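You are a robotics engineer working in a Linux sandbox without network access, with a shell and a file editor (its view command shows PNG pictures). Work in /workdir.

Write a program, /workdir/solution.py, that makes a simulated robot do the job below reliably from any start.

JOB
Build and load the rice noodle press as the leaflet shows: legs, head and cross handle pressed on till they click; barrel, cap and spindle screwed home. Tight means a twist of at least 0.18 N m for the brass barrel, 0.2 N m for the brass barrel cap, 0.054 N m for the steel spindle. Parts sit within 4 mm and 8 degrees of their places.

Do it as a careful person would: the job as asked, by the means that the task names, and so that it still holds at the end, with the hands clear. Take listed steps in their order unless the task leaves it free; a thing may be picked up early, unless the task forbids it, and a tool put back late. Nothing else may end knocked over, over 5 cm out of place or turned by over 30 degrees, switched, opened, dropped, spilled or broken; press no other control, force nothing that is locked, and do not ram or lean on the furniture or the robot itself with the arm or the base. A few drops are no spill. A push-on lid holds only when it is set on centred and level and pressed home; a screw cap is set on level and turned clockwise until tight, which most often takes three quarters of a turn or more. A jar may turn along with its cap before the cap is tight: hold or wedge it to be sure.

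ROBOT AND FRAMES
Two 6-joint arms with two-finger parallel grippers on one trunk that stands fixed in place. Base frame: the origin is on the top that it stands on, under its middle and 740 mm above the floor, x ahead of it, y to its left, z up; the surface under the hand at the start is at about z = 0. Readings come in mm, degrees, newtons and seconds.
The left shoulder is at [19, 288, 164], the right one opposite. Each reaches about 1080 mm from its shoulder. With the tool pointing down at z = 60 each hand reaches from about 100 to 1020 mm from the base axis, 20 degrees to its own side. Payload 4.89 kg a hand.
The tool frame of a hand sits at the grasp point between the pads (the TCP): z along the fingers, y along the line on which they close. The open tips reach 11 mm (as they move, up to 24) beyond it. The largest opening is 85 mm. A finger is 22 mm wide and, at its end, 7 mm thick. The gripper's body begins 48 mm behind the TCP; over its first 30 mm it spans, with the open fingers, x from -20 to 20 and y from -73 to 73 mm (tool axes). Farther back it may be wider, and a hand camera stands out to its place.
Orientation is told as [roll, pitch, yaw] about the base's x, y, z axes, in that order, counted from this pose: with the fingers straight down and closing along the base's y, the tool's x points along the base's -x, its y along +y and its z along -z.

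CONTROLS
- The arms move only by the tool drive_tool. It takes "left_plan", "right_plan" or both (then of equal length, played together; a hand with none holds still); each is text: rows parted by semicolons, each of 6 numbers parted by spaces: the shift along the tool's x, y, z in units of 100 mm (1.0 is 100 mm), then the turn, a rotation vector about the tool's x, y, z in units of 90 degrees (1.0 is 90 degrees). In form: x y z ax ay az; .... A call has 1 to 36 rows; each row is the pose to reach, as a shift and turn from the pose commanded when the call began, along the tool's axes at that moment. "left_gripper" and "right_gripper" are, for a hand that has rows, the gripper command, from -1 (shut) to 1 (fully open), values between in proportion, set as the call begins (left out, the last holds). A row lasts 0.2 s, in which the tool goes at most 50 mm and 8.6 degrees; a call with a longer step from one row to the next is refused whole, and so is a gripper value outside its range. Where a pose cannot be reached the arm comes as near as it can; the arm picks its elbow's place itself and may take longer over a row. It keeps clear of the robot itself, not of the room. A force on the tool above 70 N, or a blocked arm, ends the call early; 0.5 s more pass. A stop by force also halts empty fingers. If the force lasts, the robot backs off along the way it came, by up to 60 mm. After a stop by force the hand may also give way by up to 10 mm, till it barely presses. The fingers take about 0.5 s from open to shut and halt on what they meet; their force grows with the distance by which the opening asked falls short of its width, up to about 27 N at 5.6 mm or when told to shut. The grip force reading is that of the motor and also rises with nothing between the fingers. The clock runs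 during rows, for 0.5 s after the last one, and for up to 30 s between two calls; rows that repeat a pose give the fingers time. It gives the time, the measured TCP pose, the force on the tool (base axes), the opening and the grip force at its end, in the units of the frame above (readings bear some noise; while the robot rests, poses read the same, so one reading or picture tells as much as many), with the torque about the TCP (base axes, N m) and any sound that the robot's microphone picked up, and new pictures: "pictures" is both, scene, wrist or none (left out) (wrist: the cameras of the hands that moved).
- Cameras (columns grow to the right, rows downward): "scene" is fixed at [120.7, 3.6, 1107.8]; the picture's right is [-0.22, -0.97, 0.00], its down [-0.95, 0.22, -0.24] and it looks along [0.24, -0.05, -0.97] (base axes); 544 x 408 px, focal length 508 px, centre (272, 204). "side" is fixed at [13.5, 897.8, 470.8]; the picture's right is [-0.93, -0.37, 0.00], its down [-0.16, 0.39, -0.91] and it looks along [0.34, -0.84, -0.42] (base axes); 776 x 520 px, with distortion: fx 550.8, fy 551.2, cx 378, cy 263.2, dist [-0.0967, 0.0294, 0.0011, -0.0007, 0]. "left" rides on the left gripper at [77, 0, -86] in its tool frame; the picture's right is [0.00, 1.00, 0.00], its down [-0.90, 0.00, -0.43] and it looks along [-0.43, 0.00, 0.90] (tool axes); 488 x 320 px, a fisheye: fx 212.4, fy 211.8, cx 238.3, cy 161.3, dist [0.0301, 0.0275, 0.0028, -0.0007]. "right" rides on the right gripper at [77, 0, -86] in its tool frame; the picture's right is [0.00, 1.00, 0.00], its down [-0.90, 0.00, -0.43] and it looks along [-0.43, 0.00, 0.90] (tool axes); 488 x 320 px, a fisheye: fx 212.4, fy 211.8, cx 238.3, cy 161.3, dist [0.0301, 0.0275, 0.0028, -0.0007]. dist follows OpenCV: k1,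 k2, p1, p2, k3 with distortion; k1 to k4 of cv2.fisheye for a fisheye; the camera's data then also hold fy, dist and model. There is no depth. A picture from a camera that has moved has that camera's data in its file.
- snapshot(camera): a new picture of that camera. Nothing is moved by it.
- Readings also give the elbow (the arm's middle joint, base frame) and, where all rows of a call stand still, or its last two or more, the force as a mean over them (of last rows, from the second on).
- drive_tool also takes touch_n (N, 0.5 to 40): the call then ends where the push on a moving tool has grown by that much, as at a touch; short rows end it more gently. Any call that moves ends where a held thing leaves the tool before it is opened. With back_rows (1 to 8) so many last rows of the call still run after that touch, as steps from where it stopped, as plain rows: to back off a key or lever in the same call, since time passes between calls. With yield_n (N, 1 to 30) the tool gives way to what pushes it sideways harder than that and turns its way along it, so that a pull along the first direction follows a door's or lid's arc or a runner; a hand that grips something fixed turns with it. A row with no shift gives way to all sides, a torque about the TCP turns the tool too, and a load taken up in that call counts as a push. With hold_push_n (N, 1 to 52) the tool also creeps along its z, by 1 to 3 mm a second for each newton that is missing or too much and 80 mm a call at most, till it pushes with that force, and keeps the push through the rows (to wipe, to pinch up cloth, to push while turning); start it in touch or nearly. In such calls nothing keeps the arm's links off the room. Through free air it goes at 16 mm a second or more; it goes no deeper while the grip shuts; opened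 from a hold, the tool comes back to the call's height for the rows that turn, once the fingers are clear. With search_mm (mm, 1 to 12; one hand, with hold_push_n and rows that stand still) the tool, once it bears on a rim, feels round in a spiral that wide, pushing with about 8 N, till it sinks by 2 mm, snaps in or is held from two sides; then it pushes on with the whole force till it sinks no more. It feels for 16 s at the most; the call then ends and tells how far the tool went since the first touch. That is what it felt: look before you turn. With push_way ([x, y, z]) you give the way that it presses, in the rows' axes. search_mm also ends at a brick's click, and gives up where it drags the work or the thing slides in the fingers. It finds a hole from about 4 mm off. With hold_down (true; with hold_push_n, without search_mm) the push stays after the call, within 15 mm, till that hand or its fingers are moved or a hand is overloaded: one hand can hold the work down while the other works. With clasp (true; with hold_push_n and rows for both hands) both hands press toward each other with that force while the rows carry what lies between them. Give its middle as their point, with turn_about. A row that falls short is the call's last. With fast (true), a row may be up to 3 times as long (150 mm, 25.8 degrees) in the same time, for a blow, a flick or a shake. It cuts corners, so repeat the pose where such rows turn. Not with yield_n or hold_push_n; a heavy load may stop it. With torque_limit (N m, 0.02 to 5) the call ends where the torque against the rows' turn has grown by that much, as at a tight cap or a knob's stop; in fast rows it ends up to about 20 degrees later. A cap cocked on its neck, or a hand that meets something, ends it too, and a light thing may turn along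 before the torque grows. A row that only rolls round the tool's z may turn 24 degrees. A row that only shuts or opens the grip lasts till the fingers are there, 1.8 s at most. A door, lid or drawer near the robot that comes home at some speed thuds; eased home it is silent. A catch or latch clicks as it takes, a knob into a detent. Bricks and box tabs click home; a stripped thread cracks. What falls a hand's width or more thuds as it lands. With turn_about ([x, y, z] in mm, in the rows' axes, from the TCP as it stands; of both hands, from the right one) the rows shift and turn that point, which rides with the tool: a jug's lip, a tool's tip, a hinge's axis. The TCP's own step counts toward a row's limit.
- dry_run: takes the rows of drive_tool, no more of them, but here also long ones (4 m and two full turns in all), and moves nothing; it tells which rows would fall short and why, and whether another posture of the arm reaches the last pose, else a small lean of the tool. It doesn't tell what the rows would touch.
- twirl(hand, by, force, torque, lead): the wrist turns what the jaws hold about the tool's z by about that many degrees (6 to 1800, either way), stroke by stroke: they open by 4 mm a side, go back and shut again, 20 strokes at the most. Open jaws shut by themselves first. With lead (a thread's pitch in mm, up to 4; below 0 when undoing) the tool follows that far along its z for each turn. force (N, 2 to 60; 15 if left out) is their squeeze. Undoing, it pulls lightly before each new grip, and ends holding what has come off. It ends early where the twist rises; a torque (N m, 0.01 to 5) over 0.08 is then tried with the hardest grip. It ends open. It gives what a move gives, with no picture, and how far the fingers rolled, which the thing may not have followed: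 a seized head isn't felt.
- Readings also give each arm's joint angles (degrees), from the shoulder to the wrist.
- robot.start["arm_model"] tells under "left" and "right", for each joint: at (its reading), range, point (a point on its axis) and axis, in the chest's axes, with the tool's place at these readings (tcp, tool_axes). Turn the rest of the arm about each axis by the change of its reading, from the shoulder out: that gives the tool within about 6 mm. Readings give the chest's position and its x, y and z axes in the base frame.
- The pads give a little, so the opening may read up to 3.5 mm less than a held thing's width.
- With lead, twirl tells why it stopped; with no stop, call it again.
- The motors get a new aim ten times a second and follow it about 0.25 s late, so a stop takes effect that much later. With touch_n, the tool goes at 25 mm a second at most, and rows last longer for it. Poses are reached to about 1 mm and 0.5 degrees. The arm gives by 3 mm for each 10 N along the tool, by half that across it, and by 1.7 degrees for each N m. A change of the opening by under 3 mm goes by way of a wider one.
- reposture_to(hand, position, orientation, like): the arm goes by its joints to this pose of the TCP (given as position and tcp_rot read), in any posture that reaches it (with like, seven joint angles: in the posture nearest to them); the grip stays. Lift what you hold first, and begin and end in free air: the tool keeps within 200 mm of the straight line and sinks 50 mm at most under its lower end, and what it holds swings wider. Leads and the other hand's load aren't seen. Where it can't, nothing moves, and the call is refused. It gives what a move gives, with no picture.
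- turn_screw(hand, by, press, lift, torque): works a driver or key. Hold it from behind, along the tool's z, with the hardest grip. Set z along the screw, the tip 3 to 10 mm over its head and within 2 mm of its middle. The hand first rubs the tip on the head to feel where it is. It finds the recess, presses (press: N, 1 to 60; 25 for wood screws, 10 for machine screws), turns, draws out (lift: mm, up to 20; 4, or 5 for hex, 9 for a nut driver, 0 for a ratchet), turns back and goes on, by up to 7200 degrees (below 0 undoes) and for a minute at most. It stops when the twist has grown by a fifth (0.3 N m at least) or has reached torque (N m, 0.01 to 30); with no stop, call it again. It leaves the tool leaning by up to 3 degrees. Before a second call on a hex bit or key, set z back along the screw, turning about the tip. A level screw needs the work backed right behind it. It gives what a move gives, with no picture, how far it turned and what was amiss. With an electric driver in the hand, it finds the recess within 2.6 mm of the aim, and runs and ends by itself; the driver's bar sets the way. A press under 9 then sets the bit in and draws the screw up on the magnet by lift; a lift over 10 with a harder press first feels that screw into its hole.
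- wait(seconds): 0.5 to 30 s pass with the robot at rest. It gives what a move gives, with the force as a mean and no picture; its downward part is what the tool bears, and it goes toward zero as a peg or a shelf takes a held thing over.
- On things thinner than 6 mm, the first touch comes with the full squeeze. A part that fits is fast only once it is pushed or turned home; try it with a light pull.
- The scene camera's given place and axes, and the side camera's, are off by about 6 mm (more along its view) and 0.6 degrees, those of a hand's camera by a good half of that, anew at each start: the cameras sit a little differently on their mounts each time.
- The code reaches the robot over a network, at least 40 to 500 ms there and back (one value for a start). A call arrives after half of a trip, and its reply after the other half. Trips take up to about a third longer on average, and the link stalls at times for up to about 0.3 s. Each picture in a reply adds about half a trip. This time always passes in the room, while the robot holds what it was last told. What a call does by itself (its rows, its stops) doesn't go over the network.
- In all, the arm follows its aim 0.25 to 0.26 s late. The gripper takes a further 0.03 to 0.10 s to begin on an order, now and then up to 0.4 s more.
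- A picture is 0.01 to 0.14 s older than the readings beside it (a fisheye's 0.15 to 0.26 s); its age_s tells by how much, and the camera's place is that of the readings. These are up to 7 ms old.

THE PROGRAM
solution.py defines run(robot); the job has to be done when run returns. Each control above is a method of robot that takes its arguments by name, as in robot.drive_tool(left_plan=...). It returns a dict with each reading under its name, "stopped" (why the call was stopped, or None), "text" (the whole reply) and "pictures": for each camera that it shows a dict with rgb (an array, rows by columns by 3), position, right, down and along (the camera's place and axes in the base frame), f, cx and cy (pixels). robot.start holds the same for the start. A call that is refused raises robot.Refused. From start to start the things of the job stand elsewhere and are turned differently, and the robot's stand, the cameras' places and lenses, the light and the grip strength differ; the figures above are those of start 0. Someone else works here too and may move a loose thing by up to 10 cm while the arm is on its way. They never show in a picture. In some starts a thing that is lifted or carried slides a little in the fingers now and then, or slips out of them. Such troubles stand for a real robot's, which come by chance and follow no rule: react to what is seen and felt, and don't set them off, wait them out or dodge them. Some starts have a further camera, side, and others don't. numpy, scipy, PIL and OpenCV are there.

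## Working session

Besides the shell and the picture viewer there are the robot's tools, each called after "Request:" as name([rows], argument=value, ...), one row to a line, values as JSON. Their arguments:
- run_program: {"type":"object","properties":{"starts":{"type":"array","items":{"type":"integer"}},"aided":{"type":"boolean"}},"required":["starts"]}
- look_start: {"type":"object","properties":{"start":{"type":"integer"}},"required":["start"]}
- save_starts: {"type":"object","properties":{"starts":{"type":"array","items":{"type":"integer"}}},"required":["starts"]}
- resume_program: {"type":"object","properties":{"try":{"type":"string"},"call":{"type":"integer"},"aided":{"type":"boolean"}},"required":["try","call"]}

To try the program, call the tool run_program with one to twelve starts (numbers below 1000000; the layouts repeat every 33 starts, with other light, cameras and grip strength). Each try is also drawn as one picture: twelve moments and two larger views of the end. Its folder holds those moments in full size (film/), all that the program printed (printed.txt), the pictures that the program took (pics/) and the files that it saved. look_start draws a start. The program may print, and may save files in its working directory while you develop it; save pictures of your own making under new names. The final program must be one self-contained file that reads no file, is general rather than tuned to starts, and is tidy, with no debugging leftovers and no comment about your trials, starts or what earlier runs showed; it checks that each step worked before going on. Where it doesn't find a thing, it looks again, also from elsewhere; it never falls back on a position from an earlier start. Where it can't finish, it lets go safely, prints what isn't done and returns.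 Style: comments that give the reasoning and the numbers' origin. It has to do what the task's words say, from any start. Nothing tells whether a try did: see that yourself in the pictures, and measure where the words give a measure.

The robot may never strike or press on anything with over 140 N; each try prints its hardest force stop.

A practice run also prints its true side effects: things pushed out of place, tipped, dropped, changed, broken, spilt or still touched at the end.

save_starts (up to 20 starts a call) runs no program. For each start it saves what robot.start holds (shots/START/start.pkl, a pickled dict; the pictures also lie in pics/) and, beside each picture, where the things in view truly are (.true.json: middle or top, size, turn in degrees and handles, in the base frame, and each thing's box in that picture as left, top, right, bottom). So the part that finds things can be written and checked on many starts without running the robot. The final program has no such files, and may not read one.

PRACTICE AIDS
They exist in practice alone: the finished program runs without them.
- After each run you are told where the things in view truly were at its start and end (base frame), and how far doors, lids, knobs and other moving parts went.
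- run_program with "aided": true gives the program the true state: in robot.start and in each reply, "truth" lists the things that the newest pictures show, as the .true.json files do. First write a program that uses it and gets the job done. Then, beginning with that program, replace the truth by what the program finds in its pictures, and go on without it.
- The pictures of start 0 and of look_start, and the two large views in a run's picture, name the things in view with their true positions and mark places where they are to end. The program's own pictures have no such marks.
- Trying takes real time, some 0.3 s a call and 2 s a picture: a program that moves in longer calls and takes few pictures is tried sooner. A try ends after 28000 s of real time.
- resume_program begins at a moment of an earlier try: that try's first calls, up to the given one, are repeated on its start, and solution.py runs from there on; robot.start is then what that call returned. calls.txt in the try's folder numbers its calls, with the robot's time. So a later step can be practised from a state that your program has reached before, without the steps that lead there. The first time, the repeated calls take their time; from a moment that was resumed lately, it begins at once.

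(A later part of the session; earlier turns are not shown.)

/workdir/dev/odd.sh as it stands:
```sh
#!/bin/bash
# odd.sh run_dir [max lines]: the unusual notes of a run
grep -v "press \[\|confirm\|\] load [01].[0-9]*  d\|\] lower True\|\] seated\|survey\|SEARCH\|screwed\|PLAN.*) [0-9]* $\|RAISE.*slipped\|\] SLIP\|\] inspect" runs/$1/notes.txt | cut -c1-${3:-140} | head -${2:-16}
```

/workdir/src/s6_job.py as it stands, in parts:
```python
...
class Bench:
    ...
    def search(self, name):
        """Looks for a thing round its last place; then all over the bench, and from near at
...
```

Request:
run_program(starts=[46,47,63,118,120,122,124,125,128,130,131,135], aided=true)

```text
start 46: the program ran to its end; ended at 1320 s after 557 calls; force stops 0; side effects: none; picture: runs/037_start46/film.png
truly, at the start (base frame, mm): noodle press base middle [263.0, 94.0, 11.0], turned -89.0 degrees; noodle dish middle [155.0, 272.0, 21.0], turned 27.0 degrees; pierced brass disc middle [188.0, -100.0, 23.0], turned -90.0 degrees; rice dough roll middle [392.0, -296.0, 29.0], turned 162.0 degrees; wooden piston middle [163.0, -191.0, 25.0], turned -5.0 degrees; steel leg middle [361.0, 413.0, 50.0], turned -89.0 degrees; steel leg middle [362.0, 343.0, 50.0], turned -89.0 degrees; steel leg middle [364.0, 273.0, 50.0], turned -89.0 degrees; three-armed press head middle [214.0, 503.0, 24.0], turned -64.0 degrees; brass barrel middle [458.0, -128.0, 25.0], turned 90.0 degrees; brass barrel cap middle [103.0, 82.0, 11.0], turned 91.0 degrees; steel spindle middle [119.0, -137.0, 32.0], turned 105.0 degrees; cross handle middle [273.0, -245.0, 27.0], turned -90.0 degrees; noodle press leaflet middle [594.0, 137.0, 133.0], turned -92.0 degrees;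 press barrel board middle [278.0, -190.0, 17.0], turned -90.0 degrees
truly, at the end (base frame, mm): noodle press base middle [263.0, 94.0, 11.0], turned -89.0 degrees; noodle dish middle [262.0, 94.0, 19.0], turned 4.0 degrees; pierced brass disc middle [263.0, 94.0, 83.0], turned -79.0 degrees; rice dough roll middle [262.0, 92.0, 103.0], turned 158.0 degrees; wooden piston middle [263.0, 94.0, 133.0], turned 10.0 degrees; steel leg middle [228.0, 31.0, 47.0], turned -150.0 degrees; steel leg middle [226.0, 156.0, 47.0], turned -135.0 degrees; steel leg middle [335.0, 95.0, 47.0], turned -101.0 degrees; three-armed press head middle [281.0, 94.0, 85.0], turned -90.0 degrees; brass barrel middle [263.0, 94.0, 120.0], turned 110.0 degrees; brass barrel cap middle [263.0, 94.0, 156.0], turned 134.0 degrees; steel spindle middle [263.0, 94.0, 179.0], turned 168.0 degrees; cross handle middle [263.0, 94.0, 209.0], turned -89.0 degrees

start 47: the program ran to its end; ended at 1154 s after 535 calls; force stops 0; side effects: none; picture: runs/037_start47/film.png
truly, at the start (base frame, mm): noodle press base middle [282.0, 21.0, 11.0], turned -90.0 degrees; noodle dish middle [313.0, 212.0, 21.0], turned 106.0 degrees; pierced brass disc middle [238.0, -150.0, 23.0], turned -90.0 degrees; rice dough roll middle [165.0, -141.0, 17.0], turned -93.0 degrees; wooden piston middle [211.0, -384.0, 20.0], turned 34.0 degrees; steel leg middle [418.0, 360.0, 50.0], turned -90.0 degrees; steel leg middle [418.0, 290.0, 50.0], turned -90.0 degrees; steel leg middle [418.0, 220.0, 50.0], turned -90.0 degrees; three-armed press head middle [281.0, 379.0, 24.0], turned 37.0 degrees; brass barrel middle [220.0, -277.0, 46.0], turned 99.0 degrees; brass barrel cap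 middle [439.0, -378.0, 19.0], turned -18.0 degrees; steel spindle middle [384.0, -243.0, 44.0], turned -169.0 degrees; cross handle middle [323.0, -295.0, 27.0], turned -90.0 degrees; noodle press leaflet middle [622.0, -40.0, 133.0], turned -86.0 degrees; press barrel board middle [328.0, -240.0, 17.0], turned -90.0 degrees; press frame board middle [328.0, 310.0, 12.0], turned -90.0 degrees
truly, at the end (base frame, mm): noodle press base middle [282.0, 21.0, 11.0], turned -91.0 degrees; noodle dish middle [280.0, 20.0, 19.0], turned 93.0 degrees; pierced brass disc middle [282.0, 20.0, 83.0], turned -91.0 degrees; rice dough roll middle [280.0, 22.0, 103.0], turned -67.0 degrees; wooden piston middle [281.0, 21.0, 133.0], turned 31.0 degrees; steel leg middle [354.0, 20.0, 47.0], turned -119.0 degrees; steel leg middle [245.0, -41.0, 47.0], turned -131.0 degrees; steel leg middle [247.0, 84.0, 47.0], turned -102.0 degrees; three-armed press head middle [273.0, 37.0, 85.0], turned 29.0 degrees; brass barrel middle [282.0, 21.0, 120.0], turned 80.0 degrees; brass barrel cap middle [282.0, 21.0, 156.0], turned 98.0 degrees; steel spindle middle [282.0, 21.0, 179.0], turned -140.0 degrees; cross handle middle [282.0, 21.0, 209.0], turned -91.0 degrees

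start 63: the program ran to its end; ended at 1423 s after 581 calls; force stops 0; side effects: none; picture: runs/037_start63/film.png
truly, at the start (base frame, mm): noodle press base middle [288.0, 35.0, 11.0], turned -90.0 degrees; noodle dish middle [325.0, 210.0, 21.0], turned -132.0 degrees; pierced brass disc middle [239.0, -152.0, 23.0], turned -89.0 degrees; rice dough roll middle [442.0, -203.0, 29.0], turned 159.0 degrees; wooden piston middle [479.0, -321.0, 19.0], turned 84.0 degrees; steel leg middle [427.0, 349.0, 50.0], turned -94.0 degrees; steel leg middle [423.0, 279.0, 50.0], turned -94.0 degrees; steel leg middle [418.0, 209.0, 50.0], turned -94.0 degrees; three-armed press head middle [294.0, 442.0, 24.0], turned 137.0 degrees; brass barrel middle [220.0, -400.0, 39.0], turned 4.0 degrees; brass barrel cap middle [152.0, -272.0, 11.0], turned 92.0 degrees; steel spindle middle [474.0, -139.0, 32.0], turned 104.0 degrees; cross handle middle [327.0, -296.0, 27.0], turned -89.0 degrees; noodle press leaflet middle [625.0, 62.0, 133.0], turned -95.0 degrees; press barrel board middle [331.0, -240.0, 17.0], turned -89.0 degrees; press frame board middle [334.0, 305.0, 12.0], turned -94.0 degrees
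truly, at the end (base frame, mm): noodle press base middle [288.0, 35.0, 11.0], turned -90.0 degrees; noodle dish middle [288.0, 34.0, 19.0], turned -174.0 degrees; pierced brass disc middle [288.0, 35.0, 83.0], turned -92.0 degrees; rice dough roll middle [288.0, 33.0, 103.0], turned -170.0 degrees; wooden piston middle [288.0, 35.0, 133.0], turned 128.0 degrees; steel leg middle [252.0, -27.0, 47.0], turned -129.0 degrees; steel leg middle [252.0, 98.0, 47.0], turned -117.0 degrees; steel leg middle [360.0, 35.0, 47.0], turned -105.0 degrees; three-armed press head middle [279.0, 20.0, 85.0], turned 149.0 degrees; brass barrel middle [288.0, 35.0, 120.0], turned 2.0 degrees; brass barrel cap middle [288.0, 35.0, 156.0], turned 90.0 degrees; steel spindle middle [288.0, 35.0, 179.0], turned 119.0 degrees; cross handle middle [288.0, 35.0, 209.0], turned -95.0 degrees

start 118: the program ran to its end; ended at 1135 s after 522 calls; force stops 0; side effects: none; picture: runs/037_start118/film.png
truly, at the start (base frame, mm): noodle press base middle [265.0, 75.0, 11.0], turned -78.0 degrees; noodle dish middle [227.0, 291.0, 21.0], turned -91.0 degrees; pierced brass disc middle [199.0, -92.0, 23.0], turned -91.0 degrees; rice dough roll middle [96.0, -68.0, 17.0], turned -15.0 degrees; wooden piston middle [446.0, -186.0, 13.0], turned 71.0 degrees; steel leg middle [376.0, 429.0, 50.0], turned -91.0 degrees; steel leg middle [374.0, 359.0, 50.0], turned -91.0 degrees; steel leg middle [372.0, 289.0, 50.0], turned -91.0 degrees; three-armed press head middle [286.0, 537.0, 24.0], turned -13.0 degrees; brass barrel middle [259.0, -351.0, 34.0], turned -134.0 degrees; brass barrel cap middle [270.0, -126.0, 23.0], turned 179.0 degrees; steel spindle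 middle [122.0, -289.0, 32.0], turned 9.0 degrees; cross handle middle [282.0, -238.0, 27.0], turned -91.0 degrees; noodle press leaflet middle [558.0, 147.0, 133.0], turned -88.0 degrees; press frame board middle [285.0, 381.0, 12.0], turned -91.0 degrees
truly, at the end (base frame, mm): noodle press base middle [264.0, 75.0, 11.0], turned -79.0 degrees; noodle dish middle [263.0, 75.0, 19.0], turned -140.0 degrees; pierced brass disc middle [264.0, 75.0, 83.0], turned -83.0 degrees; rice dough roll middle [264.0, 76.0, 103.0], turned -119.0 degrees; wooden piston middle [265.0, 76.0, 133.0], turned 96.0 degrees; steel leg middle [241.0, 6.0, 47.0], turned -150.0 degrees; steel leg middle [217.0, 129.0, 47.0], turned -133.0 degrees; steel leg middle [335.0, 89.0, 47.0], turned -108.0 degrees; three-armed press head middle [282.0, 78.0, 85.0], turned -79.0 degrees; brass barrel middle [264.0, 75.0, 120.0], turned -142.0 degrees; brass barrel cap middle [264.0, 75.0, 156.0], turned -175.0 degrees; steel spindle middle [264.0, 75.0, 179.0], turned 9.0 degrees; cross handle middle [264.0, 75.0, 209.0], turned -133.0 degrees
truly, parts that move: brown carton right wall turns from 90 (shut) to 0 (open) degrees: 2 at the start, 2 to 2 on the way, 2 at the end

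start 120: the program ran to its end; ended at 2106 s after 832 calls; force stops 0; side effects: none; picture: runs/037_start120/film.png
truly, at the start (base frame, mm): noodle press base middle [347.0, 27.0, 11.0], turned -99.0 degrees; noodle dish middle [273.0, 211.0, 21.0], turned -86.0 degrees; pierced brass disc middle [234.0, -177.0, 23.0], turned -90.0 degrees; rice dough roll middle [168.0, -337.0, 17.0], turned 31.0 degrees; wooden piston middle [172.0, -256.0, 13.0], turned 145.0 degrees; steel leg middle [431.0, 374.0, 50.0], turned -86.0 degrees; steel leg middle [435.0, 305.0, 50.0], turned -86.0 degrees; steel leg middle [439.0, 235.0, 50.0], turned -86.0 degrees; three-armed press head middle [236.0, 425.0, 24.0], turned 54.0 degrees; brass barrel middle [408.0, -249.0, 46.0], turned 13.0 degrees; brass barrel cap middle [324.0, -181.0, 23.0], turned -90.0 degrees; steel spindle middle [483.0, -138.0, 32.0], turned 176.0 degrees; cross handle middle [320.0, -321.0, 27.0], turned -90.0 degrees; noodle press leaflet middle [646.0, 31.0, 133.0], turned -88.0 degrees; press barrel board middle [324.0, -266.0, 17.0], turned -90.0 degrees
truly, at the end (base frame, mm): noodle press base middle [347.0, 27.0, 11.0], turned -99.0 degrees; noodle dish middle [346.0, 26.0, 19.0], turned -95.0 degrees; pierced brass disc middle [348.0, 26.0, 83.0], turned -88.0 degrees; rice dough roll middle [349.0, 27.0, 103.0], turned -128.0 degrees; wooden piston middle [348.0, 26.0, 133.0], turned 154.0 degrees; steel leg middle [302.0, -29.0, 47.0], turned -80.0 degrees; steel leg middle [322.0, 94.0, 47.0], turned -97.0 degrees; steel leg middle [418.0, 15.0, 47.0], turned -97.0 degrees; three-armed press head middle [341.0, 43.0, 85.0], turned 21.0 degrees; brass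 barrel middle [347.0, 27.0, 120.0], turned 17.0 degrees; brass barrel cap middle [347.0, 27.0, 156.0], turned -91.0 degrees; steel spindle middle [347.0, 27.0, 179.0], turned -179.0 degrees; cross handle middle [347.0, 27.0, 209.0], turned -98.0 degrees

start 122: the program ran to its end; ended at 1148 s after 518 calls; force stops 0; side effects: none; picture: runs/037_start122/film.png
truly, at the start (base frame, mm): noodle press base middle [342.0, 34.0, 11.0], turned -93.0 degrees; noodle dish middle [194.0, 281.0, 19.0], turned 154.0 degrees; pierced brass disc middle [247.0, -161.0, 23.0], turned -85.0 degrees; rice dough roll middle [186.0, -185.0, 17.0], turned 79.0 degrees; wooden piston middle [206.0, -266.0, 21.0], turned -34.0 degrees; steel leg middle [425.0, 374.0, 50.0], turned -91.0 degrees; steel leg middle [424.0, 304.0, 50.0], turned -91.0 degrees; steel leg middle [423.0, 234.0, 50.0], turned -91.0 degrees; three-armed press head middle [295.0, 448.0, 24.0], turned -76.0 degrees; brass barrel middle [392.0, -152.0, 46.0], turned -56.0 degrees; brass barrel cap middle [415.0, -358.0, 23.0], turned -75.0 degrees; steel spindle middle [460.0, -223.0, 44.0], turned 173.0 degrees; cross handle middle [344.0, -299.0, 27.0], turned -85.0 degrees; noodle press leaflet middle [584.0, 143.0, 133.0], turned -90.0 degrees; press barrel board middle [345.0, -244.0, 17.0], turned -85.0 degrees; press frame board middle [334.0, 325.0, 12.0], turned -91.0 degrees
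truly, at the end (base frame, mm): noodle press base middle [342.0, 34.0, 11.0], turned -93.0 degrees; noodle dish middle [343.0, 35.0, 19.0], turned -164.0 degrees; pierced brass disc middle [343.0, 34.0, 83.0], turned -82.0 degrees; rice dough roll middle [344.0, 33.0, 103.0], turned 72.0 degrees; wooden piston middle [343.0, 35.0, 133.0], turned -8.0 degrees; steel leg middle [414.0, 31.0, 47.0], turned -116.0 degrees; steel leg middle [303.0, -26.0, 47.0], turned -120.0 degrees; steel leg middle [309.0, 98.0, 47.0], turned -110.0 degrees; three-armed press head middle [360.0, 33.0, 85.0], turned -93.0 degrees; brass barrel middle [342.0, 34.0, 120.0], turned -59.0 degrees; brass barrel cap middle [342.0, 34.0, 156.0], turned -39.0 degrees; steel spindle middle [342.0, 34.0, 179.0], turned -152.0 degrees; cross handle middle [342.0, 34.0, 209.0], turned -91.0 degrees

start 124: the program ran to its end; ended at 1220 s after 539 calls; force stops 0; side effects: none; picture: runs/037_start124/film.png
truly, at the start (base frame, mm): noodle press base middle [270.0, 12.0, 11.0], turned -92.0 degrees; noodle dish middle [96.0, 235.0, 9.0], turned -15.0 degrees; pierced brass disc middle [188.0, -150.0, 23.0], turned -90.0 degrees; rice dough roll middle [156.0, -226.0, 29.0], turned 24.0 degrees; wooden piston middle [362.0, -244.0, 25.0], turned -161.0 degrees; steel leg middle [370.0, 360.0, 50.0], turned -89.0 degrees; steel leg middle [371.0, 290.0, 50.0], turned -89.0 degrees; steel leg middle [373.0, 220.0, 50.0], turned -89.0 degrees; three-armed press head middle [212.0, 434.0, 24.0], turned 93.0 degrees; brass barrel middle [190.0, -409.0, 34.0], turned 13.0 degrees; brass barrel cap middle [106.0, 87.0, 11.0], turned -97.0 degrees; steel spindle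 middle [423.0, -74.0, 32.0], turned 60.0 degrees; cross handle middle [273.0, -295.0, 27.0], turned -90.0 degrees; noodle press leaflet middle [590.0, -61.0, 133.0], turned -90.0 degrees; press barrel board middle [278.0, -240.0, 17.0], turned -90.0 degrees
truly, at the end (base frame, mm): noodle press base middle [270.0, 12.0, 11.0], turned -92.0 degrees; noodle dish middle [270.0, 10.0, 19.0], turned -17.0 degrees; pierced brass disc middle [270.0, 12.0, 83.0], turned -92.0 degrees; rice dough roll middle [270.0, 9.0, 103.0], turned 19.0 degrees; wooden piston middle [270.0, 11.0, 133.0], turned -163.0 degrees; steel leg middle [342.0, 9.0, 47.0], turned -124.0 degrees; steel leg middle [232.0, -50.0, 47.0], turned -118.0 degrees; steel leg middle [236.0, 75.0, 47.0], turned -108.0 degrees; three-armed press head middle [262.0, 28.0, 85.0], turned 28.0 degrees; brass barrel middle [270.0, 12.0, 120.0], turned -4.0 degrees; brass barrel cap middle [270.0, 12.0, 156.0], turned -55.0 degrees; steel spindle middle [270.0, 12.0, 179.0], turned 73.0 degrees; cross handle middle [270.0, 12.0, 209.0], turned -91.0 degrees

start 125: the program ran to its end; ended at 1137 s after 539 calls; force stops 0; side effects: none; picture: runs/037_start125/film.png
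truly, at the start (base frame, mm): noodle press base middle [328.0, 28.0, 11.0], turned -91.0 degrees; noodle dish middle [243.0, 195.0, 21.0], turned 174.0 degrees; pierced brass disc middle [242.0, -128.0, 23.0], turned -90.0 degrees; rice dough roll middle [502.0, -216.0, 18.0], turned -86.0 degrees; wooden piston middle [263.0, -408.0, 13.0], turned -156.0 degrees; steel leg middle [413.0, 350.0, 50.0], turned -88.0 degrees; steel leg middle [416.0, 280.0, 50.0], turned -88.0 degrees; steel leg middle [419.0, 210.0, 50.0], turned -88.0 degrees; three-armed press head middle [236.0, 413.0, 24.0], turned 63.0 degrees; brass barrel middle [138.0, -98.0, 34.0], turned 126.0 degrees; brass barrel cap middle [332.0, -133.0, 23.0], turned -90.0 degrees; steel spindle middle [246.0, -187.0, 44.0], turned -74.0 degrees; cross handle middle [327.0, -273.0, 27.0], turned -90.0 degrees; noodle press leaflet middle [615.0, 81.0, 133.0], turned -87.0 degrees; press barrel board middle [332.0, -218.0, 17.0], turned -90.0 degrees; press frame board middle [325.0, 296.0, 12.0], turned -88.0 degrees
truly, at the end (base frame, mm): noodle press base middle [328.0, 29.0, 11.0], turned -91.0 degrees; noodle dish middle [326.0, 28.0, 19.0], turned 159.0 degrees; pierced brass disc middle [328.0, 29.0, 83.0], turned -100.0 degrees; rice dough roll middle [329.0, 28.0, 103.0], turned 99.0 degrees; wooden piston middle [327.0, 29.0, 133.0], turned -140.0 degrees; steel leg middle [400.0, 28.0, 47.0], turned -117.0 degrees; steel leg middle [291.0, -33.0, 47.0], turned -122.0 degrees; steel leg middle [293.0, 91.0, 47.0], turned -108.0 degrees; three-armed press head middle [319.0, 44.0, 85.0], turned 29.0 degrees; brass barrel middle [328.0, 29.0, 120.0], turned 131.0 degrees; brass barrel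 cap middle [328.0, 29.0, 156.0], turned -81.0 degrees; steel spindle middle [328.0, 29.0, 179.0], turned -60.0 degrees; cross handle middle [328.0, 29.0, 209.0], turned -91.0 degrees

start 128: the program ran to its end; ended at 1267 s after 589 calls; force stops 0; side effects: none; picture: runs/037_start128/film.png
truly, at the start (base frame, mm): noodle press base middle [258.0, -76.0, 11.0], turned -7.0 degrees; noodle dish middle [235.0, 108.0, 21.0], turned -95.0 degrees; pierced brass disc middle [238.0, -250.0, 23.0], turned -90.0 degrees; rice dough roll middle [169.0, -354.0, 17.0], turned 93.0 degrees; wooden piston middle [164.0, -480.0, 13.0], turned 165.0 degrees; steel leg middle [442.0, 262.0, 50.0], turned -90.0 degrees; steel leg middle [442.0, 192.0, 50.0], turned -90.0 degrees; steel leg middle [443.0, 122.0, 50.0], turned -90.0 degrees; three-armed press head middle [403.0, 384.0, 20.0], turned 37.0 degrees; brass barrel middle [491.0, -350.0, 34.0], turned 96.0 degrees; brass barrel cap middle [431.0, -451.0, 23.0], turned 54.0 degrees; steel spindle middle [215.0, -311.0, 44.0], turned 109.0 degrees; cross handle middle [323.0, -395.0, 27.0], turned -90.0 degrees; press barrel board middle [328.0, -340.0, 17.0], turned -90.0 degrees; noodle press leaflet middle [635.0, -41.0, 133.0], turned -96.0 degrees; press frame board middle [352.0, 212.0, 12.0], turned -90.0 degrees
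truly, at the end (base frame, mm): noodle press base middle [258.0, -76.0, 11.0], turned -7.0 degrees; noodle dish middle [258.0, -75.0, 19.0], turned -175.0 degrees; pierced brass disc middle [258.0, -75.0, 83.0], turned -87.0 degrees; rice dough roll middle [255.0, -75.0, 103.0], turned -86.0 degrees; wooden piston middle [258.0, -76.0, 133.0], turned 173.0 degrees; steel leg middle [316.0, -120.0, 47.0], turned -129.0 degrees; steel leg middle [192.0, -104.0, 47.0], turned -117.0 degrees; steel leg middle [267.0, -5.0, 47.0], turned -102.0 degrees; three-armed press head middle [261.0, -58.0, 85.0], turned -8.0 degrees; brass barrel middle [258.0, -76.0, 120.0], turned 115.0 degrees; brass barrel cap middle [258.0, -76.0, 156.0], turned 50.0 degrees; steel spindle middle [258.0, -76.0, 179.0], turned 119.0 degrees; cross handle middle [258.0, -76.0, 209.0], turned -124.0 degrees

start 130: the program ran to its end; ended at 1397 s after 566 calls; force stops 0; side effects: none; picture: runs/037_start130/film.png
truly, at the start (base frame, mm): noodle press base middle [296.0, 67.0, 11.0], turned -94.0 degrees; noodle dish middle [491.0, 368.0, 9.0], turned -149.0 degrees; pierced brass disc middle [186.0, -125.0, 23.0], turned -84.0 degrees; rice dough roll middle [399.0, -313.0, 29.0], turned 162.0 degrees; wooden piston middle [186.0, -378.0, 13.0], turned -50.0 degrees; steel leg middle [395.0, 397.0, 50.0], turned -94.0 degrees; steel leg middle [390.0, 327.0, 50.0], turned -94.0 degrees; steel leg middle [386.0, 257.0, 50.0], turned -94.0 degrees; three-armed press head middle [279.0, 487.0, 24.0], turned 156.0 degrees; brass barrel middle [92.0, -70.0, 34.0], turned 158.0 degrees; brass barrel cap middle [319.0, -138.0, 23.0], turned -33.0 degrees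; steel spindle middle [409.0, -73.0, 32.0], turned 103.0 degrees; cross handle middle [285.0, -261.0, 27.0], turned -84.0 degrees; noodle press leaflet middle [597.0, 2.0, 133.0], turned -95.0 degrees; press barrel board middle [285.0, -206.0, 17.0], turned -84.0 degrees; press frame board middle [302.0, 353.0, 12.0], turned -94.0 degrees
truly, at the end (base frame, mm): noodle press base middle [296.0, 67.0, 11.0], turned -95.0 degrees; noodle dish middle [294.0, 68.0, 19.0], turned 162.0 degrees; pierced brass disc middle [294.0, 68.0, 83.0], turned -84.0 degrees; rice dough roll middle [295.0, 66.0, 103.0], turned 168.0 degrees; wooden piston middle [296.0, 67.0, 133.0], turned -51.0 degrees; steel leg middle [255.0, 8.0, 47.0], turned -133.0 degrees; steel leg middle [265.0, 133.0, 47.0], turned -122.0 degrees; steel leg middle [367.0, 62.0, 47.0], turned -96.0 degrees; three-armed press head middle [285.0, 53.0, 85.0], turned 145.0 degrees; brass barrel middle [296.0, 67.0, 120.0], turned -28.0 degrees; brass barrel cap middle [296.0, 67.0, 156.0], turned -25.0 degrees; steel spindle middle [296.0, 67.0, 179.0], turned 112.0 degrees; cross handle middle [296.0, 67.0, 209.0], turned -95.0 degrees

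start 131: the program ran to its end; ended at 1353 s after 556 calls; force stops 0; side effects: none; picture: runs/037_start131/film.png
truly, at the start (base frame, mm): noodle press base middle [313.0, 22.0, 11.0], turned -84.0 degrees; noodle dish middle [181.0, 219.0, 16.0], turned -179.0 degrees; pierced brass disc middle [238.0, -150.0, 23.0], turned -90.0 degrees; rice dough roll middle [195.0, -408.0, 17.0], turned 86.0 degrees; wooden piston middle [299.0, -171.0, 25.0], turned 176.0 degrees; steel leg middle [428.0, 355.0, 50.0], turned -92.0 degrees; steel leg middle [425.0, 285.0, 50.0], turned -92.0 degrees; steel leg middle [423.0, 215.0, 50.0], turned -92.0 degrees; three-armed press head middle [234.0, 430.0, 24.0], turned 177.0 degrees; brass barrel middle [149.0, -85.0, 34.0], turned 113.0 degrees; brass barrel cap middle [417.0, -361.0, 23.0], turned 56.0 degrees; steel spindle middle [472.0, -289.0, 32.0], turned -134.0 degrees; cross handle middle [323.0, -295.0, 27.0], turned -90.0 degrees; noodle press leaflet middle [623.0, 71.0, 133.0], turned -89.0 degrees; press barrel board middle [328.0, -240.0, 17.0], turned -90.0 degrees; press frame board middle [336.0, 308.0, 12.0], turned -92.0 degrees
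truly, at the end (base frame, mm): noodle press base middle [314.0, 22.0, 11.0], turned -84.0 degrees; noodle dish middle [314.0, 24.0, 19.0], turned -149.0 degrees; pierced brass disc middle [314.0, 23.0, 83.0], turned -89.0 degrees; rice dough roll middle [315.0, 22.0, 103.0], turned -47.0 degrees; wooden piston middle [314.0, 22.0, 133.0], turned 179.0 degrees; steel leg middle [284.0, -43.0, 47.0], turned -130.0 degrees; steel leg middle [272.0, 81.0, 47.0], turned -116.0 degrees; steel leg middle [385.0, 29.0, 47.0], turned -95.0 degrees; three-armed press head middle [306.0, 6.0, 85.0], turned 155.0 degrees; brass barrel middle [314.0, 22.0, 120.0], turned 100.0 degrees; brass barrel cap middle [314.0, 22.0, 156.0], turned 60.0 degrees; steel spindle middle [314.0, 22.0, 179.0], turned -80.0 degrees; cross handle middle [314.0, 22.0, 209.0], turned -59.0 degrees

start 135: the program ran to its end; ended at 1302 s after 582 calls; force stops 0; side effects: none; picture: runs/037_start135/film.png
truly, at the start (base frame, mm): noodle press base middle [245.0, 78.0, 11.0], turned -83.0 degrees; noodle dish middle [179.0, 287.0, 21.0], turned -118.0 degrees; pierced brass disc middle [189.0, -96.0, 23.0], turned -95.0 degrees; rice dough roll middle [331.0, -321.0, 29.0], turned 55.0 degrees; wooden piston middle [159.0, -324.0, 21.0], turned 3.0 degrees; steel leg middle [361.0, 413.0, 50.0], turned -95.0 degrees; steel leg middle [354.0, 344.0, 50.0], turned -95.0 degrees; steel leg middle [347.0, 274.0, 50.0], turned -95.0 degrees; three-armed press head middle [230.0, 455.0, 24.0], turned 33.0 degrees; brass barrel middle [373.0, -171.0, 46.0], turned 88.0 degrees; brass barrel cap middle [166.0, -218.0, 23.0], turned -126.0 degrees; steel spindle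 middle [418.0, -23.0, 32.0], turned -5.0 degrees; cross handle middle [261.0, -248.0, 27.0], turned -95.0 degrees; noodle press leaflet middle [569.0, 51.0, 133.0], turned -89.0 degrees; press barrel board middle [270.0, -193.0, 17.0], turned -95.0 degrees; press frame board middle [266.0, 372.0, 12.0], turned -95.0 degrees
truly, at the end (base frame, mm): noodle press base middle [245.0, 78.0, 11.0], turned -83.0 degrees; noodle dish middle [245.0, 80.0, 19.0], turned -79.0 degrees; pierced brass disc middle [245.0, 77.0, 83.0], turned -82.0 degrees; rice dough roll middle [243.0, 81.0, 103.0], turned 90.0 degrees; wooden piston middle [245.0, 78.0, 133.0], turned 19.0 degrees; steel leg middle [217.0, 12.0, 47.0], turned -157.0 degrees; steel leg middle [202.0, 136.0, 47.0], turned -143.0 degrees; steel leg middle [316.0, 87.0, 47.0], turned -108.0 degrees; three-armed press head middle [234.0, 93.0, 85.0], turned 37.0 degrees; brass barrel middle [245.0, 78.0, 120.0], turned 92.0 degrees; brass barrel cap middle [245.0, 78.0, 156.0], turned -134.0 degrees; steel spindle middle [245.0, 78.0, 179.0], turned 1.0 degrees; cross handle middle [245.0, 78.0, 209.0], turned -83.0 degrees
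```

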